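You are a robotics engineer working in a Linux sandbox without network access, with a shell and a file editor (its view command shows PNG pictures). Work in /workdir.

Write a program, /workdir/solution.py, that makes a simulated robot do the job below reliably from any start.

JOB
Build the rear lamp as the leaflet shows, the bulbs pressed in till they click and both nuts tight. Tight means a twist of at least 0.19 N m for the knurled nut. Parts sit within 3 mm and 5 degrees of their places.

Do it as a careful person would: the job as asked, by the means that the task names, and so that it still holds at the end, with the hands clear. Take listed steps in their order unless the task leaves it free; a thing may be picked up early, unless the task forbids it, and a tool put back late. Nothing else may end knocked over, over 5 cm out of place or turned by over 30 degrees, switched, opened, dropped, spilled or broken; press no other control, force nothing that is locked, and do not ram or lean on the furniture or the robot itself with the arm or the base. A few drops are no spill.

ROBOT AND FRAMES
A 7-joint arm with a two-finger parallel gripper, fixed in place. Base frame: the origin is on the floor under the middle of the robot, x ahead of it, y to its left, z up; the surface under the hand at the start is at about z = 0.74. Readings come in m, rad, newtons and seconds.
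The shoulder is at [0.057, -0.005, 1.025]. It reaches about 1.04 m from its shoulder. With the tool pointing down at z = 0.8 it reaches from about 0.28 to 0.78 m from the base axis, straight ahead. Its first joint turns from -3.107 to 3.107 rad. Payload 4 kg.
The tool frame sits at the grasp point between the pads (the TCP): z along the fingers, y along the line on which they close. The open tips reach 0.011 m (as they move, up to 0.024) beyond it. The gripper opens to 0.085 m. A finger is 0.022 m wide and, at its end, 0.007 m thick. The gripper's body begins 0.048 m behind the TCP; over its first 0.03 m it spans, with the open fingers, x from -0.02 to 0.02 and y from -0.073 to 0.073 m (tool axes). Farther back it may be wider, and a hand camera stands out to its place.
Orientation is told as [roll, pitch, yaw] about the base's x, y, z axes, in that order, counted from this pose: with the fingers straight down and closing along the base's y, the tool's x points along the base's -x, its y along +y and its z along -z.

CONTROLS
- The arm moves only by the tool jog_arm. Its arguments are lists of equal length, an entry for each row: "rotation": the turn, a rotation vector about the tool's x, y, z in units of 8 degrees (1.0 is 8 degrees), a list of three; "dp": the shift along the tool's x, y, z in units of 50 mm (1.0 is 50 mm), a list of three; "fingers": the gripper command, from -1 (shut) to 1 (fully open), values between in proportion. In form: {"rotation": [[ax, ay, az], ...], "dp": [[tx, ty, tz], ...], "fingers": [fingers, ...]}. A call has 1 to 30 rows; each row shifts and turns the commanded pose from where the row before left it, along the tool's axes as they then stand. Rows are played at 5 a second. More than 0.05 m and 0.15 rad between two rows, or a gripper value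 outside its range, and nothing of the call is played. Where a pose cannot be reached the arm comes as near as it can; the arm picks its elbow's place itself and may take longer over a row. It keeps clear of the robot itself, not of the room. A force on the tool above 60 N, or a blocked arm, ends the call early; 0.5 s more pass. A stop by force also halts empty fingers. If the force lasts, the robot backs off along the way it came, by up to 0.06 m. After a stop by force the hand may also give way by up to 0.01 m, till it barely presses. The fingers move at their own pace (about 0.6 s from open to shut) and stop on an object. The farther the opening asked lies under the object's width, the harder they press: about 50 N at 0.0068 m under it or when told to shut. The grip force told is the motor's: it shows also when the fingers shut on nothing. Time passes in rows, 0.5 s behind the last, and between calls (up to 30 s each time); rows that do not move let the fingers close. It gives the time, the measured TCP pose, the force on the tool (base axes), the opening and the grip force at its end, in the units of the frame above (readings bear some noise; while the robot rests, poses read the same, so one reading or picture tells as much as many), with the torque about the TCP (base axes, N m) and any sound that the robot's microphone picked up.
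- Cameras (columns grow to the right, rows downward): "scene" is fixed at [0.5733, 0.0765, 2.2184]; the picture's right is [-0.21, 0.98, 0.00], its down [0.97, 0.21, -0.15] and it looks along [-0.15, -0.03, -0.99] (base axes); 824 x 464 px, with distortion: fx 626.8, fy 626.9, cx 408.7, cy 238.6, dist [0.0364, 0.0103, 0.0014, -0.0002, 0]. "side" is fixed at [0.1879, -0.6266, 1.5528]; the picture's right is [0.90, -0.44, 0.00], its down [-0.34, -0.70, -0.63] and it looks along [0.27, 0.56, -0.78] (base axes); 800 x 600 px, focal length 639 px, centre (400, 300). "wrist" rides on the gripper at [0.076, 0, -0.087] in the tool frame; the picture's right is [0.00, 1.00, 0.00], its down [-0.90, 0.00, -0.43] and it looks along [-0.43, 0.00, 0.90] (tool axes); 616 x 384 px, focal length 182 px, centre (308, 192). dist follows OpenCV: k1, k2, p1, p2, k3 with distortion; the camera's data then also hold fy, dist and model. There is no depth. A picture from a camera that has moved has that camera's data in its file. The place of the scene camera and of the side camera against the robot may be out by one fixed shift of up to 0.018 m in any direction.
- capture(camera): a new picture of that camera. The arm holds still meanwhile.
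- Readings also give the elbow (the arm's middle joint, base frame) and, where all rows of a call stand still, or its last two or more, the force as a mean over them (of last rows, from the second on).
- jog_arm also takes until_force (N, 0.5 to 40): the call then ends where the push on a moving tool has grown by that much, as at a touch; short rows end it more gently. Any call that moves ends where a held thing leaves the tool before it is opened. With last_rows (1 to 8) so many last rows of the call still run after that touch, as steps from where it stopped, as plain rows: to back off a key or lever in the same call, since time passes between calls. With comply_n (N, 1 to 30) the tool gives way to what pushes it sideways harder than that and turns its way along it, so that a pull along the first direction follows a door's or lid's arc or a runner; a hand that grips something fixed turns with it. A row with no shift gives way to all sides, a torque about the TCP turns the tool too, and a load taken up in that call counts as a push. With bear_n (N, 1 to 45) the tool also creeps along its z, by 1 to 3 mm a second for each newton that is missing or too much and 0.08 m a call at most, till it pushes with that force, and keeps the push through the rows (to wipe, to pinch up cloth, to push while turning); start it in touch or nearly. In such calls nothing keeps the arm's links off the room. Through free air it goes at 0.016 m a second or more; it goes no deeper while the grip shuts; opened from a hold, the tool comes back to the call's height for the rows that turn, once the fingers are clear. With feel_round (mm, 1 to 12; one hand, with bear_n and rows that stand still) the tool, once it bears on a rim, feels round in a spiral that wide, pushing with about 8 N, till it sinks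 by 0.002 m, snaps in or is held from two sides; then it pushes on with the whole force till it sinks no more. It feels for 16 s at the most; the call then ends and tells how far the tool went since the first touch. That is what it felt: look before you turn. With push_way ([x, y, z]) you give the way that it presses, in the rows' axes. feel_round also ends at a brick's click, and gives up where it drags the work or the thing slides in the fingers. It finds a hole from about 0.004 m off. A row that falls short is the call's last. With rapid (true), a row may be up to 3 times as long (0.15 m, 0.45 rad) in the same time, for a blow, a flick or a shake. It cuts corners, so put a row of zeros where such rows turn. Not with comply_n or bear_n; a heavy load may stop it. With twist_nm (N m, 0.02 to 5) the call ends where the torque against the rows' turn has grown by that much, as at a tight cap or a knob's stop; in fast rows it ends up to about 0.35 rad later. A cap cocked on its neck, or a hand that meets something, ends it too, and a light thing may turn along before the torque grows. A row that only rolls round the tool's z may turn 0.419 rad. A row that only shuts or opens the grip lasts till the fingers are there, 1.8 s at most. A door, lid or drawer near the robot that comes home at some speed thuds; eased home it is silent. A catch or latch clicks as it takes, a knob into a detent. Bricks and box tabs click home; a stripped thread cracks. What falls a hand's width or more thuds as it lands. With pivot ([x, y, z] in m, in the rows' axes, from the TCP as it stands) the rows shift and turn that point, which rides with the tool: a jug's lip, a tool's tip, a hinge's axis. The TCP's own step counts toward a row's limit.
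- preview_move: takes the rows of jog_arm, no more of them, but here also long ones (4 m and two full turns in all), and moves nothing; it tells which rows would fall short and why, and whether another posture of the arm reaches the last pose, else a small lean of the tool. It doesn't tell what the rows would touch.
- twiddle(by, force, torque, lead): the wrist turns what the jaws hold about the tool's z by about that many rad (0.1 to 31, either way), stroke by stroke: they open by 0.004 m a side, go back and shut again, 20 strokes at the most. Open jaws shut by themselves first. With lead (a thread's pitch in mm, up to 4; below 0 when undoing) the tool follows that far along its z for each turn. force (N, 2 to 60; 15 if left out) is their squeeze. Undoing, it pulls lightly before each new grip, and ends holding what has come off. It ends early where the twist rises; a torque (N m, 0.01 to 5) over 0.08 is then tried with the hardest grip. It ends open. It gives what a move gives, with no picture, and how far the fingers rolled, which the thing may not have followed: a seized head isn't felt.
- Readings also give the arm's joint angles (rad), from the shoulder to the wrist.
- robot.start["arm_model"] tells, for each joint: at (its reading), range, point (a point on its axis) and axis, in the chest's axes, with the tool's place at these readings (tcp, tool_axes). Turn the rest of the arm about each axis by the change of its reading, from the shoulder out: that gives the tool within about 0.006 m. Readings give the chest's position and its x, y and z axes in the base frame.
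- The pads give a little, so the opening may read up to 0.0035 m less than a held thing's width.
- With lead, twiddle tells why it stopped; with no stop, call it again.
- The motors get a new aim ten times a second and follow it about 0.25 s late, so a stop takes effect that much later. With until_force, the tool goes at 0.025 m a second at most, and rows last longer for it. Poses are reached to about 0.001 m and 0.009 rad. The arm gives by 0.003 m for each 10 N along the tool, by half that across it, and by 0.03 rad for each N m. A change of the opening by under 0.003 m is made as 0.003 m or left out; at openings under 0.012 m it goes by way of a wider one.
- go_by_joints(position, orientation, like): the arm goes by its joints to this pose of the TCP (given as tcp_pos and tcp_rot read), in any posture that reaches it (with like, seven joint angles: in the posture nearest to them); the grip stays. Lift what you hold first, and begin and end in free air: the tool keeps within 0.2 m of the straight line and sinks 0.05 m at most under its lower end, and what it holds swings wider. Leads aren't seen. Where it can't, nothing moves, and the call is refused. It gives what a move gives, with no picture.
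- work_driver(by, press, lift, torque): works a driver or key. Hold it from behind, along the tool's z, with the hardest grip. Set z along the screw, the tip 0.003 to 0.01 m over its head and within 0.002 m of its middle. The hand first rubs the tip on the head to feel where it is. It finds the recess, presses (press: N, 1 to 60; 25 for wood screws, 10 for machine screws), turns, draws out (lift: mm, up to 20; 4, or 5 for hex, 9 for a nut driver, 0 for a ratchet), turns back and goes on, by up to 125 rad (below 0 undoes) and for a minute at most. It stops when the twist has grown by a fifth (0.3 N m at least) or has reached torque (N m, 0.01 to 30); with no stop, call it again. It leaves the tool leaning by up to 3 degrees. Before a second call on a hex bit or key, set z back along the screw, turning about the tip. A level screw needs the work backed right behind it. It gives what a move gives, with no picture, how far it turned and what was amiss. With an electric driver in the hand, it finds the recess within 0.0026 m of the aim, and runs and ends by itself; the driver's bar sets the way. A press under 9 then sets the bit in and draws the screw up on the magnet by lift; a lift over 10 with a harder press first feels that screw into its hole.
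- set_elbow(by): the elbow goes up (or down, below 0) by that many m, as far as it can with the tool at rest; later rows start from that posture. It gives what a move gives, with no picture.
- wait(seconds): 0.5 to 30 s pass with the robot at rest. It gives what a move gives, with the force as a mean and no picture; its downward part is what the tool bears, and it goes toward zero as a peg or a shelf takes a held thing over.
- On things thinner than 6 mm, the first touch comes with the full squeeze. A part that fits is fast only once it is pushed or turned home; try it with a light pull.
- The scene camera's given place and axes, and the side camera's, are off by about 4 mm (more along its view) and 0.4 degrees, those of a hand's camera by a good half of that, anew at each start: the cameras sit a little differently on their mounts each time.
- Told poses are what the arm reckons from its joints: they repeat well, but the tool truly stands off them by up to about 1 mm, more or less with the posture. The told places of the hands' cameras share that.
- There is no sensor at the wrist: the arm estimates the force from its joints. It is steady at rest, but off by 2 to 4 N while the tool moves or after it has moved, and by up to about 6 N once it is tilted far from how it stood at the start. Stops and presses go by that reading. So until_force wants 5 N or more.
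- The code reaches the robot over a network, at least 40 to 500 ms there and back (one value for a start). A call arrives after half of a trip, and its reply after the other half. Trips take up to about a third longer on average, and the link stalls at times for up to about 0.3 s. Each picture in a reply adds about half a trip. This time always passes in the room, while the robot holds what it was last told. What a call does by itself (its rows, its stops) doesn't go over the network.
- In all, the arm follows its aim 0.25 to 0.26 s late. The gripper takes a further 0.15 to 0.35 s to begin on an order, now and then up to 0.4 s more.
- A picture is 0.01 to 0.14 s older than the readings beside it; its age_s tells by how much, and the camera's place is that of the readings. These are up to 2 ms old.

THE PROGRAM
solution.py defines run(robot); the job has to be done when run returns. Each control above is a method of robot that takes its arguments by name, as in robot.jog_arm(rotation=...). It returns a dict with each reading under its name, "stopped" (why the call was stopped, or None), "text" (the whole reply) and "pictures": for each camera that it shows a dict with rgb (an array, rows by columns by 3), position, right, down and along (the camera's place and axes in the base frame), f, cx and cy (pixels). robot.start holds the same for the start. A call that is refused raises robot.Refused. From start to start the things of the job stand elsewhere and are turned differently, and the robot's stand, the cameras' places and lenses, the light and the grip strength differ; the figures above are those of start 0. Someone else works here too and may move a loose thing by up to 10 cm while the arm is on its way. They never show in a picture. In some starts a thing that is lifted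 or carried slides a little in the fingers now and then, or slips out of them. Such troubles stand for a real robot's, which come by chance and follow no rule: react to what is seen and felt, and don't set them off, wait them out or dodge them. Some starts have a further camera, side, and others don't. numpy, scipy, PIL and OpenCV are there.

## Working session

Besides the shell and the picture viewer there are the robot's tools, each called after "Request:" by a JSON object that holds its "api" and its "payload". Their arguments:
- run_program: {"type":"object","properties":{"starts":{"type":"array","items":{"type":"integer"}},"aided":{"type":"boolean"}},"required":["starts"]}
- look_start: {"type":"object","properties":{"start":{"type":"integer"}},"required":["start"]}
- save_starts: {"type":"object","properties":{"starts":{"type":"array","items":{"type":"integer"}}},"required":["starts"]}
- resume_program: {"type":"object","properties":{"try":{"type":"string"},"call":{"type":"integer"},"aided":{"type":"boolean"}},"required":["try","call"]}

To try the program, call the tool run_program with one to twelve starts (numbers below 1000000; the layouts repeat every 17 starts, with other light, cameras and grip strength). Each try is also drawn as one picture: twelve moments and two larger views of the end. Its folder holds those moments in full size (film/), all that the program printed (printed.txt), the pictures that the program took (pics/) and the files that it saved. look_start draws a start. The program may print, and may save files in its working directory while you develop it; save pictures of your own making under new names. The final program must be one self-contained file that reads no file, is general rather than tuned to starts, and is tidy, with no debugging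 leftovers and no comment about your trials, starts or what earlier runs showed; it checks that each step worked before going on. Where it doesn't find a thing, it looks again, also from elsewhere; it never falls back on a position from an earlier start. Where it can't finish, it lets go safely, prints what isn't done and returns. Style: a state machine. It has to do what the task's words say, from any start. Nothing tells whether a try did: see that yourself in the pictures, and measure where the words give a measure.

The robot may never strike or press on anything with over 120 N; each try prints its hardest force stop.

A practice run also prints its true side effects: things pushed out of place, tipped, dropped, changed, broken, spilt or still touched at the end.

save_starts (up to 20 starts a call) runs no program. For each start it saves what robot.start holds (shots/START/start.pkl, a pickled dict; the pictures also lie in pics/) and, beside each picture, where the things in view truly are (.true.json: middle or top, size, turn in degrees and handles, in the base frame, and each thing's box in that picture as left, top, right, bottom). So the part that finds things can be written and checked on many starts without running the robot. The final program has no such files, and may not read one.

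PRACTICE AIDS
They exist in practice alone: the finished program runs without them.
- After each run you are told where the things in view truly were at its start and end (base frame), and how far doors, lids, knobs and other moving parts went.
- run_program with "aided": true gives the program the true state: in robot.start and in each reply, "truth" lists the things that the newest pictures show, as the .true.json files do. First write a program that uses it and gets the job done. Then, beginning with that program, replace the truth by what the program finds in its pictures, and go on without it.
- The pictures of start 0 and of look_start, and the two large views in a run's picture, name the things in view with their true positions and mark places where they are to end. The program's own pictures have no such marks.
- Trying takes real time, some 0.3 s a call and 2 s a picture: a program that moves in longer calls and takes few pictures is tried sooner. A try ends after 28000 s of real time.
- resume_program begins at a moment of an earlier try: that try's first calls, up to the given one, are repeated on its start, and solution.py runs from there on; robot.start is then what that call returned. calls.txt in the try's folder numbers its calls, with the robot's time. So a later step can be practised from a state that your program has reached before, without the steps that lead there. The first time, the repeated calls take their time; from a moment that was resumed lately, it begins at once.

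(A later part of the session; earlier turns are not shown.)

```bash
cd /workdir; cat src/20_arm.py src/30_view.py
```

```text
# ---------------------------------------------------------------- the arm

OPEN = 0.085
ROW_SHIFT, ROW_TURN, MAX_ROWS = 0.05, math.radians(8), 30


def tip_reach(width):
    """How far the finger tips stand beyond the TCP at this opening."""
    return math.sqrt(0.0571 ** 2 - (width / 2 - 0.0049) ** 2) - 0.0327


class Trouble(Exception):
    """A step did not work; the state machine decides what to do about it."""


class Slip(Trouble):
    """The carried part has fallen."""


class Kinematics:
    """The arm's joints, from the model that the robot gives."""

    def __init__(self, start):
        model = start["arm_model"]
        chest = Pose(start["chest position"], np.array(start["chest axes"]).T)
        self.at = np.array(model["at"])
        self.low, self.high = np.array(model["range"]).T
        self.points = chest(model["point"])
        self.axes = np.array([unit(chest.R @ a) for a in model["axis"]])
        self.tool = chest @ Pose(model["tcp"], Rotation.from_matrix(np.array(model["tool_axes"]).T).as_matrix())
        self.shoulder = vec(*self.points[0, :2], self.points[1, 2])
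        self.upper = norm(self.points[3] - self.points[1])
        self.fore = norm(self.points[5] - self.points[3])
        self.hand = norm(self.tool.p - self.points[5])

    def forward(self, q):
        """The tool's pose, and each joint's point and axis."""
        R, p = np.eye(3), np.zeros(3)
        points, axes = np.empty((7, 3)), np.empty((7, 3))
        for i in range(7):
            points[i], axes[i] = R @ self.points[i] + p, R @ self.axes[i]
            R = R @ turn(self.axes[i] * (q[i] - self.at[i]))
            p = points[i] - R @ self.points[i]
        return Pose(p, R) @ self.tool, points, axes

    def slack(self, pose):
        """How much farther the wrist could stretch at this pose, in m."""
        return self.upper + self.fore - norm(pose.p - self.hand * pose.R[:, 2] - self.shoulder)

    def solve(self, pose, q, keep_elbow_up=False):
        """The joint angles next to q that reach the pose, limits aside; None if there are none."""
        q = np.array(q, float)
        for _ in range(40):
            now, points, axes = self.forward(q)
            error = np.r_[pose.p - now.p, 0.3 * turn_of(pose.R @ now.R.T)]
            if norm(error) < 3e-4:
                return q
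            J = np.vstack([np.cross(axes, now.p - points).T, 0.3 * axes.T])
            if keep_elbow_up:
                J[:, 2] = 0
            step = J.T @ np.linalg.solve(J @ J.T + 1e-4 * np.eye(6), error)
            q += step * min(1.0, 0.4 / max(np.abs(step).max(), 1e-9))
        return None

    def posture(self, pose):
        """The elbow-up joint angles for a pose; None if it is out of reach."""
        wrist = pose.p - self.hand * pose.R[:, 2] - self.shoulder
        a, b, c = self.upper, self.fore, norm(wrist)
        if not 0.25 < c < a + b - 0.002:
            return None
        lift = math.acos(wrist[2] / c) - math.acos((a * a + c * c - b * b) / (2 * a * c))
        bend = math.pi - math.acos((a * a + b * b - c * c) / (2 * a * b))
        q = vec(bearing(wrist), lift, 0, bend, 0, 0, 0)
        straight, _, axes = self.forward(q)
        ahead, side = straight.R[:, 2], axes[5]
        q[5] = norm(swing(ahead, pose.R[:, 2]))
        q[4] = swing(side, unit(np.cross(ahead, pose.R[:, 2]))) @ axes[4]
        bent, _, axes = self.forward(q)
        q[6] = turn_of(pose.R @ bent.R.T) @ axes[6]
        return self.solve(pose, q, keep_elbow_up=True)

    def margin(self, q):
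        """The least distance of any joint from its ends, in rad."""
        return -1.0 if q is None else float(np.minimum(q - self.low, self.high - q).min())

    def ease(self, pose):
        """Above 0 where the pose is well within reach and away from a straight wrist; 1 is ample."""
        q = self.posture(pose)
        if q is None:
            return -1.0
        return min(1.0, (self.slack(pose) - 0.008) / 0.04, (self.margin(q) - 0.15) / 0.35, (abs(q[5]) - 0.3) / 0.3)

    def follow(self, path, q):
        """The least joint margin along a path of poses."""
        least = math.inf
        for pose in path:
            q = self.solve(pose, q)
            if q is None:
                return -1.0
            least = min(least, self.margin(q))
        return least


def line(a, b, shift=0.04, extra_turns=0, least_rows=1):
    """Poses from a to b, a row apart; the lean and the turn about the vertical change evenly."""
    leans = [swing(-UP, pose.R[:, 2]) for pose in (a, b)]
    yaws = [bearing((turn(-lean) @ pose.R @ TOOL_DOWN)[:, 0]) for lean, pose in zip(leans, (a, b))]
    spin = wrap(yaws[1] - yaws[0]) + 2 * math.pi * extra_turns
    rows = max(least_rows, math.ceil(norm(b.p - a.p) / shift), math.ceil((abs(spin) + norm(leans[1] - leans[0])) / 0.12))
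    return [Pose(a.p + (b.p - a.p) * t,
                 turn(leans[0] + (leans[1] - leans[0]) * t) @ turn(UP * (yaws[0] + spin * t)) @ TOOL_DOWN)
            for t in np.arange(1, rows + 1) / rows]


def arc(a, b, centre, dip, extra_turns):
    """Poses from a to b that swing round a vertical axis, drawn in towards it by dip on the way."""
    start, end = flat(a.p - centre), flat(b.p - centre)
    sweep = wrap(bearing(end) - bearing(start))
    length = math.hypot(max(norm(start), norm(end)) * sweep, abs(norm(end) - norm(start)) + math.pi * dip)
    poses = line(a, b, 0.03, extra_turns, math.ceil(length / 0.035))
    for k, pose in enumerate(poses, 1):
        t = k / len(poses)
        radius = norm(start) + (norm(end) - norm(start)) * t
        radius = max(radius - dip * math.sin(math.pi * t), min(radius, 0.42))
        pose.p[:2] = (centre + radius * heading(bearing(start) + sweep * t))[:2]
    return poses


class Arm:
    """Moves the tool to poses in the base frame and keeps the last readings."""

    def __init__(self, robot):
        self.robot = robot
        self.kin = Kinematics(robot.start)
        self.opening = robot.start["width"]
        self.load_width = None
        self.heard = ""
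        self.read(robot.start)
        self.aim = self.pose

    def read(self, reply):
        self.reply = reply
        self.pose = Pose(reply["tcp_pos"], Rotation.from_euler("xyz", reply["tcp_rot"]).as_matrix() @ TOOL_DOWN)
        self.joints = np.array(reply["joint angles"])
        self.width = reply["width"]
        self.force = np.array(reply.get("mean force", reply["wrist_force"]))
        self.stopped = reply["stopped"] or ""
        self.heard += str(reply.get("heard") or "")

    def ask(self, name, **arguments):
        try:
            self.read(getattr(self.robot, name)(**arguments))
        except self.robot.Refused as refusal:
            raise Trouble(f"{name} was refused: {refusal}") from None

    def grips(self, width):
        """Whether the fingers press on something of about that width; they get a second to do so."""
        def pressing():
            return abs(self.width - width) < 0.006 and self.reply["gripper_force"] > 4

        if not pressing():
            stopped = self.stopped
            self.ask("wait", seconds=1.0)
            self.stopped = stopped
        return pressing()

    def call(self, name, **arguments):
        """Runs a control that leaves the aim where the tool ends, and watches the load."""
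        self.ask(name, **arguments)
        self.aim = self.pose
        if self.load_width and not self.grips(self.load_width):
            self.load_width = None
            raise Slip("the part left the fingers")

    def jog(self, rows, **options):
        """Plays poses as the rows of one call; returns the number of the row that the tool got to."""
        steps = [a.inv() @ b for a, b in zip([self.aim] + rows, rows)]
        self.call("jog_arm", rotation=[(turn_of(step.R) / ROW_TURN).tolist() for step in steps],
                  dp=[(step.p / ROW_SHIFT).tolist() for step in steps],
                  fingers=[float(np.clip(2 * self.opening / OPEN - 1, -1, 1))] * len(steps), **options)
        reached = int(np.argmin([self.miss(row) for row in rows])) if self.stopped else len(rows) - 1
        aim = Pose(self.pose.p, rows[reached].R) if self.stopped else rows[reached]
        if norm(turn_of(aim.R.T @ self.pose.R)) < 0.03 and norm(aim.p - self.pose.p) < (0.04 if self.force[2] > 15 else 0.025):
            self.aim = aim
        return reached

    def play(self, path, **options):
        """Plays a path, also on past a jolt of the load in the fingers; False if the robot stopped early."""
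        jolts = 0
        while path:
            path = path[self.jog(path[:MAX_ROWS], **options) + 1:]
            if "left the tool" in self.stopped and jolts < 3:
                jolts += 1
                path = line(self.aim, path[0]) + path[1:] if path else path
            elif self.stopped:
                return False
        return True

    def miss(self, goal, lever=0.1):
        """How far the tool is from a goal; turns count by their effect at the lever's length."""
        return norm(goal.p - self.pose.p) + lever * norm(turn_of(goal.R @ self.pose.R.T))

    def move(self, goal, shift=0.04, **options):
        """A straight move; False if it was stopped."""
        return self.play(line(self.aim, goal, shift), **options)

    def feel(self, height, shift, force=6.0):
        """Goes straight down to a height of the TCP; False if it touched something before."""
        return self.move(self.aim.at_height(height), shift, until_force=force)

    def settle(self, goal, lever=0.03, within=0.0006, tries=4):
        """Takes out what is left between the measured pose and a goal close by."""
        for _ in range(tries):
            if self.miss(goal, lever) < within:
                break
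            shift, spin = goal.p - self.pose.p, turn_of(goal.R @ self.pose.R.T)
            path = line(self.aim, Pose(self.aim.p + 0.7 * shift, turn(0.7 * spin) @ self.aim.R))
            self.play(path + path[-1:])
        self.aim = Pose(self.pose.p, self.aim.R)

    def press(self, most):
        """Pushes straight down, a little harder each time, till something clicks; steers out any sideways push."""
        start, unloaded = self.pose, self.force
        for _ in range(24):
            if self.heard or self.force[2] > most or self.pose.p[2] < start.p[2] - 0.008:
                break
            steer = flat(0.0002 * (self.force - unloaded) + 0.5 * (start.p - self.pose.p))
            if not self.move(self.aim.shifted(steer - 0.002 * UP), 0.0012):
                break
        self.move(start, 0.008)

    def grip(self, opening):
        if opening > self.width:
            self.load_width = None
        if opening != self.opening:
            self.opening = opening
            self.play([self.aim])

    def rest(self):
        self.play([self.aim] * 2)

    def repose(self, goal):
        """Goes by the joints to a pose high above the bench, with the elbow up."""
        posture = self.kin.posture(goal)
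        if self.kin.margin(posture) <= 0:
            raise Trouble("a pose is out of reach")
        angles = Rotation.from_matrix(goal.R @ TOOL_DOWN).as_euler("xyz")
        self.call("go_by_joints", position=goal.p.tolist(), orientation=angles.tolist(), like=posture.tolist())

    def hulls(self):
        """Convex pieces that together hold the whole arm."""
        _, joints, _ = self.kin.forward(self.joints)
        ball = np.array([unit(p) for p in box_corners((-1, 0, 1), (-1, 0, 1), (-1, 0, 1))])
        chain = [(self.kin.shoulder - UP * 0.3, 0.13), (self.kin.shoulder, 0.08), (joints[3], 0.08), (joints[5], 0.07),
                 (self.pose((0.02, 0, -0.15)), 0.085), (self.pose((0, 0, -0.03)), 0.08)]
        return [np.vstack([a + ra * ball, b + rb * ball]) for (a, ra), (b, rb) in zip(chain, chain[1:])]


# ---------------------------------------------------------------- pictures and edge fitting

CAMERA_AT = vec(0.0757, 0.0, -0.0856)


def hand_hulls(width):
    """Convex pieces of the gripper in the tool frame, as the hand camera sees them."""
    tip, y = tip_reach(width), width / 2
    pad = box_corners((-0.011, 0.011), (y, y + 0.0075), (tip, tip - 0.038))
    back = np.vstack([box_corners((-0.008, 0.008), (y + 0.004, y + 0.011), (tip - 0.01,)),
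                      box_corners((-0.0135, 0.0135), (y + 0.001, y + 0.021), (tip - 0.036, tip - 0.052))])
    links = np.vstack([box_corners((-0.0195, 0.0195), (y + 0.001, y + 0.016), (tip - 0.04,)),
                       box_corners((-0.0195, 0.0195), (y + 0.016, y + 0.033), (tip - 0.047,)),
                       box_corners((-0.0195, 0.0195), (0.004, 0.075), (-0.085,))])
    body = box_corners((-0.03, 0.03), (-0.03, 0.03), (-0.05, -0.085))
    return [body] + [piece * (1, side, 1) for piece in (pad, back, links) for side in (1, -1)]


class View:
    """A picture with its camera; for the hand camera also the tool's pose and what the gripper hides."""

    def __init__(self, picture, width=None, mount=None):
        self.rgb = np.asarray(picture["rgb"], np.float32)
        self.size = vec(self.rgb.shape[1], self.rgb.shape[0])
        self.focal = vec(picture["f"], picture.get("fy", picture["f"]))
        self.centre = vec(picture["cx"], picture["cy"]) - 0.5
        self.distortion = picture.get("dist")
        axes = np.array([picture["right"], picture["down"], picture["along"]]).T
        self.told = Pose(picture["position"], Rotation.from_matrix(axes).as_matrix())
        self.camera = self.told
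        self.width = width
        self.open = np.ones(self.rgb.shape[:2], np.uint8)
        if mount is not None:
            self.tool = self.told @ mount.told.inv()
            self.camera = self.tool @ mount.true
            for hull in hand_hulls(width):
                self.hide(self.tool(hull))

    def soft(self):
        """The picture, smoothed and with its colour cast taken out."""
        return cv2.GaussianBlur(self.rgb, (0, 0), 0.6) * self.gains

    def vivid(self):
        """The picture with a further channel that sets warm colours off against all others, lit or not."""
        r, _, b = cv2.split(self.rgb * self.gains)
        return np.dstack([0.5 * self.rgb, 110 * np.tanh((r - b - 15) / 35)])

    def gains(self):
        return (BENCH_RGB / bench_colour(self)).astype(np.float32)

    def project(self, points, camera=None):
        camera = camera or self.camera
        local = (np.asarray(points, float) - camera.p) @ camera.R
        xy = local[..., :2] / np.maximum(local[..., 2:], 1e-3)
        if self.distortion is not None:
            k1, k2, p1, p2, k3 = self.distortion
            x, y = xy[..., 0], xy[..., 1]
            r2 = np.minimum(x * x + y * y, 4.0)
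            gain = 1 + r2 * (k1 + r2 * (k2 + r2 * k3))
            xy = np.stack([x * gain + 2 * p1 * x * y + p2 * (r2 + 2 * x * x),
                           y * gain + p1 * (r2 + 2 * y * y) + 2 * p2 * x * y], -1)
        return xy * self.focal + self.centre

    def hide(self, points, grow=2):
        """Leaves the outline of a convex body out of all later measurements."""
        hull = cv2.convexHull(np.clip(self.project(points), -4000, 4000).round().astype(np.int32))
        cv2.fillConvexPoly(self.open, hull, 0)
        cv2.polylines(self.open, [hull], True, 0, 2 * grow - 1)

    def masked(self, hulls, afresh=False):
        """A twin of this view with further bodies left out."""
        twin = copy.copy(self)
        twin.open = np.ones_like(self.open) if afresh else self.open.copy()
        for hull in hulls:
            twin.hide(hull)
        return twin

    def sample(self, image, pixels, how=cv2.INTER_LINEAR):
        pixels = np.clip(pixels, -100, 10000).astype(np.float32)
        grid = pixels.reshape(len(pixels), -1, 2)
        values = cv2.remap(image, grid[..., 0], grid[..., 1], how, borderMode=cv2.BORDER_CONSTANT)
        return values.reshape(pixels.shape[:-1] + image.shape[2:])

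    def sees(self, points):
        return self.sample(self.open, self.project(points), cv2.INTER_NEAREST) > 0

    def tint_at(self, name, points):
        """How much the picture looks like that kind of surface at each point; 0 where it is hidden."""
        return tint_of(name, self.sample(self.soft, self.project(points))) * self.sees(points)

    def find_edges(self, points, tangents, reach, vivid):
        """Looks across each model edge for a change of colour: its pixel, its normal and its strength."""
        at = self.project(points)
        along = self.project(points + 1e-4 * tangents) - at
        along /= np.maximum(np.linalg.norm(along, axis=1, keepdims=True), 1e-9)
        normal = np.stack([-along[:, 1], along[:, 0]], 1)
        offsets = np.arange(-reach - 1, reach + 1.01, 0.25)
        across = at[:, None] + offsets[None, :, None] * normal[:, None]
        image = self.vivid if vivid else self.rgb
        profile = sum(self.sample(image, across + side * along[:, None], cv2.INTER_CUBIC) for side in (-0.7, 0, 0.7))
        slope = np.linalg.norm(profile[:, 4:] - profile[:, :-4], axis=2) / 3
        offsets = offsets[2:-2]
        peak = (slope[:, 1:-1] >= slope[:, :-2]) & (slope[:, 1:-1] >= slope[:, 2:])
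        merit = np.sqrt(slope[:, 1:-1]) * np.exp(-0.5 * (offsets[1:-1] / (0.9 * reach)) ** 2) * peak
        best, rows = merit.argmax(1) + 1, np.arange(len(at))
        left, top, right = (slope[rows, best + k] for k in (-1, 0, 1))
        offset = offsets[best] + 0.125 * (left - right) / np.minimum(left - 2 * top + right, -1e-6)
        seen = self.sample(self.open, across[:, ::4], cv2.INTER_NEAREST).min(1) > 0
        return at + np.clip(offset, -reach, reach)[:, None] * normal, normal, top * (merit.max(1) > 0), seen


class Mount:
    """The hand camera in the tool frame: as the robot tells it, and as it truly sits."""

    def __init__(self):
        lean = math.asin(0.4305)
        along = vec(-math.sin(lean), 0, math.cos(lean))
        self.told = Pose(CAMERA_AT, np.array([[0, 1, 0], np.cross(along, [0, 1, 0]), along]).T)
        self.true = self.told


class Edges:
    """Points on a model's edges, in its own frame, with their tangents."""

    def __init__(self, *pieces, vivid=False):
        self.vivid = vivid
        self.points = np.vstack([piece[0] for piece in pieces])
        self.tangents = np.vstack([piece[1] for piece in pieces])


def ring(centre, radius, count):
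    """A level circle: points, tangents and outward normals."""
    angles = (np.arange(count) + 0.5) * 2 * math.pi / count
    out = np.stack([np.cos(angles), np.sin(angles), np.zeros(count)], 1)
    return np.array(centre) + radius * out, np.cross(UP, out), out


def only(piece, keep):
    return tuple(part[keep] for part in piece)


def facing(piece, eye):
    """Which points of a rim have their wall turned towards the eye."""
    return np.einsum("ij,ij->i", eye - piece[0], piece[2]) > 0


def flanks(centre, radius, low, high, eye, count):
    """The two outlines of an upright cylinder."""
    towards = flat(eye - np.array(centre))
    angle = math.acos(min(1.0, radius / max(norm(towards), 1e-6)))
    points = [flat(centre) + radius * heading(bearing(towards) + side * angle) + UP * z
              for side in (1, -1) for z in np.linspace(low, high, count)]
    return np.array(points), np.repeat([UP, -UP], count, axis=0)


class Fit:
    """The result of matching a model to pictures."""

    def __init__(self, x, share, count):
        self.x, self.share, self.count = x, share, count


def fit_edges(items, sigma, reaches=(6, 3, 1.5, 1.5), least=10.0):
    """Finds the parameters x, with the prior spreads sigma, that lay model edges on picture edges.

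    Each item is (view, model, place): model(eye) gives the edges seen from a point, and place(x) gives
    the model's pose and the camera's (None for the view's own).
    """
    sigma = np.array(sigma, float)
    x = np.zeros(len(sigma))
    for reach in reaches:
        matches, seen_count = [], 0
        for view, model, place in items:
            pose, camera = place(x)
            back = view.camera @ (camera or view.camera).inv() @ pose
            edges = model(back.inv()(view.camera.p))
            pixels, normals, strength, seen = view.find_edges(back(edges.points), edges.tangents @ back.R.T, reach, edges.vivid)
            good = seen & (strength > least)
            seen_count += int(seen.sum())
            matches.append((view, place, edges.points[good], pixels[good], normals[good]))

        def misses(u):
            parts = []
            for view, place, points, pixels, normals in matches:
                pose, camera = place(u * sigma)
                parts.append(np.einsum("ij,ij->i", view.project(pose(points), camera) - pixels, normals))
            return np.concatenate(parts)

        u, scale = x / sigma, max(0.35, reach / 4)
        for _ in range(4):
            miss = misses(u)
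            slopes = np.stack([(misses(u + 1e-3 * e) - miss) * 1e3 for e in np.eye(len(u))], 1)
            for _ in range(3):
                weight = 1 / (1 + (miss / scale) ** 2) / (3 * scale) ** 2
                information = slopes.T @ (slopes * weight[:, None]) + np.eye(len(u))
                step = -np.linalg.solve(information, slopes.T @ (weight * miss) + u)
                u, miss = u + step, miss + slopes @ step
        x = u * sigma
    count = int((np.abs(misses(u)) < 0.7).sum())
    return Fit(x, count / max(seen_count, 1), count)
```

```bash
cd /workdir; cat src/35_stencil.py src/40_parts.py
```

```text
# ---------------------------------------------------------------- finding things by colour and shape

TABLE = 0.74
BENCH_RGB = vec(110, 140, 156)


def ramp(x, start, end):
    return np.clip((x - start) / (end - start), 0, 1)


def bench_colour(view):
    """The colour of the bench top in this picture: the bluest of the common ones."""
    spots = np.array([heading(a) * r + UP * TABLE for a in np.arange(-1.2, 1.7, 0.02) for r in np.arange(0.25, 0.95, 0.01)])
    colours = view.sample(view.rgb, view.project(spots[view.sees(spots)]))
    colours = colours[colours.sum(1) > 150]
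    if len(colours) < 50:
        return BENCH_RGB
    blue = (colours[:, 2] - colours[:, 0]) / (colours.sum(1) + 30)
    middle = np.sort(blue)[int(0.88 * len(blue))]
    for _ in range(4):
        middle = blue[abs(blue - middle) < 0.025].mean()
    return np.median(colours[abs(blue - middle) < 0.025], 0)


def tint_of(name, colours):
    """How much each colour looks like that kind of surface, from 0 to 1."""
    if name.startswith("no "):
        return 1 - tint_of(name[3:], colours)
    r, g, b = np.moveaxis(colours, -1, 0)
    total = r + g + b + 30
    warm, leafy, light = (r - b) / total, (2 * g - r - b) / total, (r + g + b) / float(BENCH_RGB.sum())
    plain = [(abs(leafy - 0.02), 0.13, 0.07)]
    grey = plain + [(warm, -0.08, -0.045), (warm, 0.13, 0.07)]
    ramps = {"bench": plain + [(warm, -0.045, -0.075)],
             "grey": grey,
             "dark": grey + [(light, 1.15, 0.75)],
             "pale": grey + [(light, 0.75, 1.15)],
             "white": grey + [(light, 1.0, 1.4)],
             "green": [(leafy, 0.1, 0.17), (warm, 0.06, 0.0)],
             "amber": [(warm, 0.24, 0.34), (leafy, -0.3, -0.15), (light, 0.45, 0.7)],
             "red": [(leafy, -0.15, -0.3)],
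             "wood": [(warm, 0.04, 0.12), (leafy, -0.25, -0.12)],
             "brass": [(warm, 0.0, 0.14), (leafy, 0.02, 0.08)]}
    return math.prod(ramp(*limits) for limits in ramps[name])


class Stencil:
    """How a thing looks from above. Each layer is (tint, region(x, y), weight); the score is their product."""

    def __init__(self, half, cell, yaws, least, *layers):
        self.half, self.cell, self.yaws, self.least, self.layers = half, cell, yaws, least, layers

    def grid(self, radius):
        ticks = np.arange(-math.ceil(radius / self.cell), math.ceil(radius / self.cell) + 1) * self.cell
        return np.meshgrid(ticks, ticks, indexing="ij")

    def find(self, view, centre, radius, yaws=None, leniency=1.0):
        """The best places within radius of centre and at its height, as (score, pose), best first."""
        x, y = self.grid(radius + self.half)
        pixels = view.project(np.stack([x, y, 0 * x], -1) + centre)
        seen = view.sample(view.open, pixels, cv2.INTER_NEAREST).astype(np.float32)
        plans = [view.sample(tint_of(tint, view.soft), pixels) * seen for tint, _, _ in self.layers]
        u, v = self.grid(self.half)
        best, best_yaw = np.zeros_like(seen), np.zeros_like(seen)
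        for yaw in self.yaws if yaws is None else yaws:
            score = (np.hypot(x, y) < radius).astype(np.float32)
            along, across = u * math.cos(yaw) + v * math.sin(yaw), v * math.cos(yaw) - u * math.sin(yaw)
            for plan, (_, region, weight) in zip(plans, self.layers):
                mask = region(along, across).astype(np.float32)
                tint, share = (cv2.filter2D(image, -1, mask / mask.sum()) for image in (plan, seen))
                score *= np.clip(tint / np.maximum(0.7 * share + 0.3, 0.6), 0, 1) ** weight
            best_yaw[score > best] = yaw
            best = np.maximum(best, score)
        found = []
        while len(found) < 4 and best.max() > leniency * self.least:
            at = np.unravel_index(best.argmax(), best.shape)
            found.append((float(best[at]), upright(centre + vec(x[at], y[at], 0), best_yaw[at])))
            best[np.hypot(x - x[at], y - y[at]) < min(self.half, 0.05)] = 0
        return found


def disc(inner, outer, places=(0.0,)):
    return lambda x, y: sum((inner <= np.hypot(x - at, y)) & (np.hypot(x - at, y) < outer) for at in places) > 0


def strip(half_x, y_from, y_to):
    return lambda x, y: (abs(x) < half_x) & (y_from <= abs(y)) & (abs(y) < y_to)


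def without(region, gap):
    return lambda x, y: region(x, y) & ~gap(x, y)


HALF_TURN, FULL_TURN = np.radians(np.arange(0, 180, 5)), np.radians(np.arange(0, 360, 30))


# ---------------------------------------------------------------- the kit
# Each part's frame sits in the middle of its underside, z up; a plate's x runs along it.
# The housing's frame sits in the middle of its top face, x towards the amber end.

PITCH, STUD_X, STUD_R, STUD_TOP = 0.062, 0.125, 0.003, 0.036
SOCKET_TOP, HOUSING_TOP = 0.014, 0.032
PLATE_HALF = vec(0.14, 0.029)
LENS_R, LENS_TOP, FLANGE_R, FLANGE_TOP = 0.023, 0.032, 0.0265, 0.003
NUT_R, NUT_TOP, COLLAR_R, NUT_COLLAR = 0.013, 0.017, 0.008, 0.005
CAP_R, CAP_TOP, GLASS_R, BULB_TOP = 0.0072, 0.018, 0.009, 0.038
BULB_LIES = math.radians(85)
SOCKETS, STUDS = (PITCH, 0.0, -PITCH), (STUD_X, -STUD_X)
LAMP_HALF, LAMP_TOP, RAIL_TOP = vec(0.1428, 0.0318), SOCKET_TOP + LENS_TOP, 0.014
PAD_DEPTH, FINGER_HALF = 0.007, 0.011
STIFF = 1e-5
LAMP_BODY = box_corners(*[(-h, h) for h in LAMP_HALF], (-0.02, SOCKET_TOP))
JIG_BOARD = box_corners((-0.1594, 0.1594), (-0.0515, 0.0515), (-HOUSING_TOP, -0.0215))


def rounded_rectangle(half, corner, z):
    """The rim of a plate: points, tangents and outward normals."""
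    points, normals = [], []
    for side in (1, -1):
        for x in np.linspace(-1, 1, 45) * (half[0] - corner):
            points.append((x, side * half[1], z))
            normals.append((0, side, 0))
        for y in np.linspace(-1, 1, 8) * (half[1] - corner):
            points.append((side * half[0], y, z))
            normals.append((side, 0, 0))
        for angle in (0.3, 0.8, 1.3, -0.3, -0.8, -1.3):
            out = heading(angle) * (side, 1, 1)
            points.append(vec(*((half - corner) * np.sign(out[:2])), z) + corner * out)
            normals.append(out)
    return np.array(points), np.cross(UP, normals), np.array(normals, float)


def lathe(profile, centre=(0, 0, 0)):
    """Points on a turned body, from its (radius, height) profile."""
    return np.vstack([ring(vec(*centre) + UP * z, radius, 48)[0] for radius, z in profile])


def outline(body, eye, count):
    """The outline of a convex body as seen from the eye."""
    look = turn(swing(UP, unit(body.mean(0) - eye)))
    local = (body - eye) @ look
    image = (1000 * local[:, :2] / local[:, 2:]).astype(np.float32)
    corners = cv2.convexHull(image, returnPoints=False).ravel()
    corners = np.r_[corners, corners[0]]
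    ends = np.r_[0, np.cumsum(np.linalg.norm(np.diff(image[corners], axis=0), axis=1))]
    at = (np.arange(count) + 0.5) * ends[-1] / count
    piece = np.searchsorted(ends, at) - 1
    steps = np.diff(body[corners], axis=0)[piece]
    part = (at - ends[piece]) / (ends[piece + 1] - ends[piece])
    return body[corners][piece] + steps * part[:, None], steps / np.linalg.norm(steps, axis=1, keepdims=True)


def clean_rim(rim, eye):
    """The stretches of a top rim that hide their wall, so that they make one edge only."""
    sight = eye - rim[0]
    return only(rim, np.einsum("ij,ij->i", sight, rim[2]) < 0.04 * np.linalg.norm(sight, axis=1))


def hole(centre, radius, count):
    points, tangents, out = ring(centre, radius, count)
    return points, tangents, -out


def housing_edges(eye, covered=0.0):
    """What shows of the housing while the plates on it reach up to that height."""
    pieces = [flanks((x, 0, 0), STUD_R, covered + 0.004, STUD_TOP - 0.003, eye, 8) for x in STUDS]
    pieces = [only(piece, np.full(16, norm(flat(eye) - (x, 0, 0)) > 0.3 * eye[2])) for piece, x in zip(pieces, STUDS)]
    if covered <= SOCKET_TOP:
        pieces += [hole((x, 0, SOCKET_TOP), 0.0075, 24) for x in SOCKETS]
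    if covered < SOCKET_TOP:
        pieces += [clean_rim(ring((x, 0, SOCKET_TOP), 0.0107, 24), eye) for x in SOCKETS]
    if covered == 0:
        pieces.append(clean_rim(rounded_rectangle(LAMP_HALF, 0.0144, 0.0), eye))
    return Edges(*pieces)


def jig_edges(eye):
    return Edges(outline(JIG_BOARD, eye, 160), vivid=True)


def pad_edges(width):
    """The edges of the pads' inner faces, in the tool frame."""
    tip = tip_reach(width)
    ends = [(x, side * width / 2, tip) for side in (1, -1) for x in np.linspace(-0.008, 0.006, 8)]
    backs = [(-0.0107, side * width / 2, tip - z) for side in (1, -1) for z in np.linspace(0.004, 0.03, 12)]
    return Edges((np.array(ends), np.tile([1.0, 0, 0], (len(ends), 1))), (np.array(backs), np.tile(UP, (len(backs), 1))))


def fit_pose(sights, guess, sigma, reaches=(6, 3, 1.5, 1.5)):
    """Refines a pose from (view, model) pairs; sigma tells how far it may shift and turn in its own axes."""
    fit = fit_edges([(view, model, lambda x: (guess.nudged(x), None)) for view, model in sights], sigma, reaches)
    return guess.nudged(fit.x), fit


def calibrate(views, mount, housing):
    """Finds the hand camera's true seat and the housing together, from the housing, its jig and the open fingers."""
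    def seat(x):
        return Pose(mount.true.p + x[:3], turn(x[3:6]) @ mount.true.R)

    def housing_at(x):
        return housing.nudged(vec(*x[6:9], 0, 0, x[9]))

    def items_of(view):
        def on_housing(x):
            return housing_at(x), view.tool @ seat(x)

        return [(view, housing_edges, on_housing), (view.masked([housing(LAMP_BODY)]), jig_edges, on_housing),
                (view.masked([], afresh=True), lambda eye: pad_edges(view.width), lambda x: (view.tool, view.tool @ seat(x)))]

    fit = fit_edges([item for view in views for item in items_of(view)],
                    [0.004] * 3 + [0.007] * 3 + [0.006, 0.006, 0.0002, 0.04], (8, 6, 4, 2, 1.5, 1.5))
    return seat(fit.x), housing_at(fit.x), fit


class Grasp:
    """A way to take a part: the pads close on the anchor, with the finger tips no lower than the floor.

    A direct grasp is one from which the part can be fitted; from the others it is first laid down elsewhere.
    One of no width is a hook: the closed fingers go into a window of the part, to draw it nearer.
    """

    def __init__(self, anchor, floor, yaw, pitch, width, gap, cost, direct):
        R = tool_axes(yaw, pitch)
        tip = anchor + PAD_DEPTH * R[:, 2]
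        tip[2] = max(tip[2], floor + FINGER_HALF * abs(math.sin(pitch)))
        self.tool = Pose(tip - tip_reach(width) * R[:, 2], R)
        self.width, self.opening, self.cost, self.direct = width, width + 2 * gap, cost, direct


def attitudes(middle, tilts, yaws=FULL_TURN):
    """Poses with the part's point at that height in the origin, and its axis tilted every way."""
    return [Pose(R=turn(UP * yaw) @ turn([0, tilt, 0])) @ Pose(UP * -middle)
            for tilt in tilts for yaw in (yaws if 0 < tilt < math.pi else [0.0])]


class Part:
    """What all parts share. The heights of a fitting are those of the underside, above the housing's top:

    it is lined up at entry, lowered towards aim, let go if it got as deep as enough, and ends at seat.
    """

    squeeze = 0.002
    lever = 0.03
    aside = 0.0
    nudge = 0.0008
    headings = ()
    swivels = (0.0,)
    foot = np.zeros((1, 3))
    play = (0.002, 0.002, 0.0003, 0.002, 0.002, STIFF)
    tumble = (0.005, 0.005, 0.005, 0.3, 0.3, STIFF)

    def colour_share(self, view, pose):
        points = pose(self.skin)
        return float(view.tint_at(self.tint, points).sum() / max(view.sees(points).sum(), len(points) / 3))

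    def lowest(self, pose):
        return pose(self.body)[:, 2].min()

    def lying(self, pose):
        """How the part comes to rest when it is let go in this pose."""
        return upright(flat(pose.p) + UP * TABLE, pose.yaw)

    def righting(self, pose, across):
        """The turn about the line between the pads that is made before the part is laid down."""
        return np.eye(3)

    def seat_yaws(self, held):
        """The part's turns on the lamp that bring the hand to one of the allowed headings."""
        return [angle - bearing(held.R[1]) + math.pi / 2 for angle in self.headings]


class Plate(Part):
    """A flat part with three windows and a stud hole at each end."""

    squeeze, lever, aside = 0.06, STUD_X, 0.07
    swivels = (0.0, 0.12, -0.12, 0.25, -0.25)
    foot = box_corners(STUDS, (0,), (0,))
    play = (0.002, 0.002, 0.0005, 0.01, 0.005, 0.02)
    tumble = (0.006, 0.006, 0.006, 0.2, 0.08, 0.05)
    skin = box_corners((-0.135, -0.113, -0.095, -0.031, 0.031, 0.095, 0.113, 0.135), (-0.02, 0.02), (0.004,))
    attitudes = [Pose(R=turn([roll, pitch, 0])) for roll in (0, 0.35, -0.35) for pitch in (0, 0.12, -0.12, 0.24, -0.24)]

    def __init__(self, name, tint, thickness, window, seat, entry, enough, dip, collar=0.0):
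        self.name, self.tint, self.thickness, self.window, self.collar = name, tint, thickness, window, collar
        self.seat, self.entry, self.aim, self.enough, self.dip = seat, entry, seat - 0.003, enough, dip
        self.body = box_corners(np.linspace(-1, 1, 9) * PLATE_HALF[0], PLATE_HALF[1] * vec(-1, 1), (0, thickness + collar))
        self.plan_height = RAIL_TOP + thickness
        face, windows = without(strip(0.135, 0, 0.026), disc(0, window + 0.003, SOCKETS)), disc(window - 0.012, window - 0.003, SOCKETS)
        self.stencil = Stencil(0.15, 0.004, HALF_TURN, 0.4, (tint, face, 1.5), ("no " + tint, windows, 0.7),
                               ("bench", strip(0.13, 0.034, 0.044), 0.5))
        shade = "dark" if tint == "grey" else tint
        self.blob = Stencil(0.15, 0.004, HALF_TURN, 0.2, (shade, face, 1.5), ("no " + shade, windows, 0.3),
                            ("no " + shade, strip(0.13, 0.034, 0.044), 0.5))

    def edges(self, eye):
        top = self.thickness
        pieces = [clean_rim(rounded_rectangle(PLATE_HALF, 0.0123, top), eye)]
        pieces += [ring((x, 0, top), 0.0033, 12) for x in STUDS]
        pieces += [clean_rim(hole((x, 0, top + self.collar), self.window, 36), eye) for x in SOCKETS]
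        return Edges(*pieces)

    def guesses(self, spot):
        level = [(spot.at_height(TABLE + z), [0.005, 0.005, 0.0005, 0.002, 0.002, 0.05], 1.0) for z in (RAIL_TOP, 0.0)]
        leaning = [(spot.at_height(TABLE + 0.01).nudged(vec(0, 0, 0, roll, 0, 0)), [0.005, 0.005, 0.005, 0.12, 0.06, 0.05], 0.9)
                   for roll in (0.0, 0.3, -0.3)]
        return level + leaning

    def grasps(self, pose):
        roll = abs(pose.R[2, 1])
        width, sag = 2 * PLATE_HALF[1] * math.sqrt(1 - roll ** 2) + self.thickness * roll, PLATE_HALF[1] * roll
        found = []
        for side in (1, -1):
            yaw = bearing(-side * pose.R[:, 0])
            for x, cost in ((0.031, 0.0), (0.0, 0.2), (0.06, 0.4), (-0.031, 0.5), (-0.07, 1.0), (0.08, 1.0)):
                anchor = pose((side * x, 0, 0)) - UP * sag
                found += [Grasp(anchor, max(TABLE + 0.001, anchor[2] - self.dip), yaw, pitch, width, gap,
                                cost + 2 * abs(pitch) + tightness, roll < 0.06 and abs(x) < 0.065)
                          for pitch in (0.0, -0.2, 0.2, -0.4, 0.4, -0.7) for gap, tightness in ((0.01, 0), (0.005, 0.3), (0.0025, 0.6))]
            if self.window > 0.02:
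                found += [Grasp(pose((x, 0, 0)), TABLE + 0.001, yaw + math.pi / 2, pitch, PITCH - 2 * self.window + 0.004, 0.014,
                                2 + abs(pitch) + 10 * roll, False) for x in (-PITCH / 2, PITCH / 2) for pitch in (0.0, -0.4, -0.7, -0.85)]
        if self.window > 0.015:
            found += [Grasp(pose((0, 0, self.thickness)), TABLE + 0.003, bearing(-pose.p), -pitch, 0.0, 0.0, pitch - 2, False)
                      for pitch in (0.0, 0.3, 0.5, 0.65, 0.8, 0.95)]
        return found

    def seat_yaws(self, held):
        return [0.0, math.pi]


class Turned(Part):
    """A round part that stands on its underside and is taken by its waist."""

    def guesses(self, spot):
        step = self.radius / 3.3
        return [(spot.at_height(TABLE).shifted(by), [step, step, 0.0003, 0.002, 0.002, STIFF], 1.0)
                for by in box_corners((0, -step, step), (0, -step, step), (0,))]

    def grasps(self, pose):
        axis = pose.R[:, 2]
        yaws = FULL_TURN if abs(axis[2]) > 0.98 else bearing(axis) + FULL_TURN[::6]
        return [Grasp(pose((0, 0, self.waist)), self.lowest(pose) + self.clearance, yaw, pitch, 2 * self.radius, self.gap,
                      2 * abs(pitch), axis[2] > 0.995 and abs(pitch) <= self.steepest)
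                for yaw in yaws for pitch in (0.0, -0.2, 0.2, -0.4, 0.4, -0.6, 0.6, -0.8, -1.0)]

    def righting(self, pose, across):
        return max((turn(across * angle) for angle in np.linspace(-1.6, 1.6, 65)), key=lambda R: (R @ pose.R)[2, 2])


class Lens(Turned):
    radius, waist, clearance, gap, steepest = LENS_R, 0.019, 0.008, 0.012, 0.4
    dome = lathe([(LENS_R, FLANGE_TOP), (LENS_R, LENS_TOP - 0.002), (LENS_R - 0.0017, LENS_TOP - 0.0003)])
    body = np.vstack([dome, lathe([(FLANGE_R, 0), (FLANGE_R, FLANGE_TOP)])])[::4]
    skin = lathe([(0.017, 0.008), (0.017, 0.026)])[::6]
    attitudes = attitudes(LENS_TOP / 2, (0, 0.45, 0.95, 1.5, math.pi))
    plan_height = 0.025
    seat = SOCKET_TOP
    entry, aim, enough = seat + 0.01, seat - 0.003, seat + 0.003
    headings = (0.0, math.pi)

    def __init__(self, colour):
        self.name = colour + " lens"
        self.tint, shade = ("grey", "pale") if colour == "white" else (colour, colour)
        self.stencil = Stencil(0.05, 0.002, [0.0], 0.45, (colour, disc(0, 0.021), 2.0), ("no " + shade, disc(0.036, 0.048), 2.0))
        self.blob = Stencil(0.05, 0.002, [0.0], 0.2, (shade, disc(0, 0.019), 2.0), ("no " + colour, disc(0.032, 0.044), 1.0))

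    def edges(self, eye):
        dome = outline(self.dome, eye, 64)
        top, flange = ring((0, 0, LENS_TOP - 0.001), LENS_R - 0.0004, 48), ring((0, 0, FLANGE_TOP), FLANGE_R, 48)
        if eye[2] < 0:
            return Edges(only(dome, dome[0][:, 2] > 0.012 - 0.02 * unit(eye)[2]), ring((0, 0, 0), FLANGE_R, 64))
        return Edges(only(dome, dome[0][:, 2] > 0.012), only(top, facing(top, eye)), only(flange, facing(flange, eye)))


class Nut(Turned):
    name, tint, squeeze = "nut", "grey", 0.003
    radius, waist, clearance, gap, steepest = NUT_R, 0.013, 0.004, 0.009, 0.0
    wheel = lathe([(NUT_R, NUT_COLLAR), (NUT_R, NUT_TOP - 0.0005)])
    body = np.vstack([wheel, lathe([(COLLAR_R, 0)])])[::4]
    skin = ring((0, 0, NUT_TOP - 0.003), 0.008, 12)[0]
    attitudes = attitudes(0.011, (0, 0.45, 0.95, 1.57, 2.6, math.pi))
    plan_height = 0.014
    seat = 0.023
    entry, aim, enough = STUD_TOP + 0.003, STUD_TOP - 0.012, STUD_TOP - 0.004
    headings = FULL_TURN
    stencil = Stencil(0.03, 0.0015, [0.0], 0.45, ("grey", disc(0.004, 0.012), 1.5), ("no wood", disc(0, 0.018), 2.0),
                      ("no grey", disc(0.02, 0.029), 2.0), ("bench", disc(0.02, 0.029), 0.5))
    blob = Stencil(0.03, 0.0015, [0.0], 0.15, ("pale", disc(0, 0.011), 1.0), ("no pale", disc(0.018, 0.026), 1.0))

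    def edges(self, eye):
        rise = unit(eye - UP * NUT_TOP / 2)[2]
        top = [ring((0, 0, NUT_TOP - 0.0005), NUT_R - 0.0001, 40), ring((0, 0, NUT_TOP), STUD_R, 20)]
        if rise > 0.6:
            return Edges(*top)
        under = [ring((0, 0, 0), COLLAR_R, 24), ring((0, 0, 0), STUD_R, 12)]
        return Edges(outline(self.wheel, eye, 48), *(top if rise > 0.2 else under if rise < -0.2 else []))


class Bulb(Part):
    name, tint, nudge = "bulb", "brass", 0.0013
    cap = lathe([(CAP_R - 0.0015, 0), (CAP_R, 0.0018), (CAP_R, CAP_TOP)])
    glass = lathe([(CAP_R, CAP_TOP), (GLASS_R, CAP_TOP + 0.004), (GLASS_R, BULB_TOP - 0.004), (0.006, BULB_TOP)])
    body = np.vstack([cap, glass])[::6]
    skin = box_corners((-0.003, 0.003), (-0.003, 0.003), (0.004, 0.009, 0.014))
    attitudes = attitudes(CAP_TOP / 2, (0.9, 1.48, 1.95))
    plan_height = 0.009
    play = (0.0005, 0.002, 0.003, 0.1, 0.02, STIFF)
    seat = 0.0
    entry, aim, enough = SOCKET_TOP + 0.003, SOCKET_TOP - 0.009, SOCKET_TOP - 0.006
    headings = [side * angle for side in (1, -1) for angle in (0.7, 1.0, 1.3, 1.84, 2.14, 2.44)]
    stencil = Stencil(0.025, 0.0015, [0.0], 0.3, ("brass", disc(0, 0.007), 1.0),
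                      ("no wood", disc(0.014, 0.024), 1.5), ("bench", disc(0.014, 0.024), 0.5))
    blob = Stencil(0.025, 0.0015, [0.0], 0.15, ("brass", disc(0, 0.007), 1.0), ("no brass", disc(0.014, 0.022), 1.0))

    def edges(self, eye):
        cap, glass = outline(self.cap, eye, 56), outline(self.glass, eye, 24)
        neck = ring((0, 0, CAP_TOP), CAP_R, 24)
        return Edges(only(cap, cap[0][:, 2] < CAP_TOP - 0.001), only(neck, facing(neck, eye)),
                     only(glass, glass[0][:, 2] > CAP_TOP + 0.003), vivid=True)

    def guesses(self, spot):
        return [(spot.at_height(TABLE + 0.0077) @ attitude, [0.0005, 0.003, 0.003, 0.3, 0.03, STIFF], 1.0)
                for attitude in attitudes(CAP_TOP / 2, (BULB_LIES,))]

    def lying(self, pose):
        return upright(flat(pose.p) + UP * (TABLE + 0.007), bearing(pose.R[:, 2])) @ Pose(R=turn([0, BULB_LIES, 0]))

    def grasps(self, pose):
        along, floor = bearing(pose.R[:, 2]), self.lowest(pose) + 0.002
        slope = float(np.clip(math.acos(pose.R[2, 2]) - BULB_LIES, -0.75, 0.25))
        found = [Grasp(pose((0, 0, 0.027)), floor + 0.001, along, -math.pi / 4 - slope, 2 * GLASS_R, gap, cost, True)
                 for gap, cost in ((0.01, 0.0), (0.005, 0.3))]
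        for flip in (0.0, math.pi):
            for pitch in (0.0, -0.4, 0.4, -0.7, -0.9):
                for skew in (0.0, 0.4, -0.4):
                    cost = abs(pitch) + 2 * abs(skew)
                    found.append(Grasp(pose((0, 0, 0.024)), floor, along + flip + skew, pitch, 2 * GLASS_R, 0.007 + 0.02 * abs(skew), cost, False))
                found.append(Grasp(pose((0, 0, BULB_TOP / 2)), floor, along + flip + math.pi / 2, pitch, BULB_TOP, 0.008, 1 + abs(pitch), False))
        return found


GASKET = Plate("gasket", "green", 0.004, 0.0118, seat=0.0, entry=STUD_TOP + 0.003, enough=0.008, dip=0.003)
REFLECTOR = Plate("reflector", "pale", 0.010, 0.0175, seat=0.004, entry=STUD_TOP + 0.003, enough=0.01, dip=0.001, collar=0.006)
BEZEL = Plate("bezel", "grey", 0.006, 0.0238, seat=SOCKET_TOP + FLANGE_TOP, entry=LAMP_TOP + 0.003, enough=0.025, dip=0.002)
PLATES, NUT, BULB = (GASKET, REFLECTOR, BEZEL), Nut(), Bulb()
STEPS = ([(GASKET, 0.0), (REFLECTOR, 0.0)] + [(BULB, x) for x in SOCKETS]
         + [(Lens(colour), x) for colour, x in zip(("amber", "red", "white"), SOCKETS)]
         + [(BEZEL, 0.0)] + [(NUT, x) for x in STUDS])

HOUSING_STENCIL = Stencil(0.17, 0.004, HALF_TURN, 0.2, ("dark", without(strip(0.135, 0, 0.028), disc(0, 0.015, SOCKETS)), 2.0),
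                          ("wood", strip(0.16, 0.036, 0.054), 0.7), ("no dark", strip(0.16, 0.036, 0.054), 0.5),
                          ("no bench", disc(0, 0.022, SOCKETS), 1.0))
LEAFLET_STENCIL = Stencil(0.24, 0.005, None, 0.2, ("white", lambda x, y: (abs(y) < 0.205) & (0 < x) & (x < 0.025), 1.0),
                          ("no bench", lambda x, y: (abs(y) < 0.2) & (0 < x) & (x < 0.1), 2.0),
                          ("bench", lambda x, y: (abs(y) < 0.22) & (-0.03 < x) & (x < 0), 1.0),
                          ("bench", strip(0.015, 0.215, 0.235), 0.3))
```

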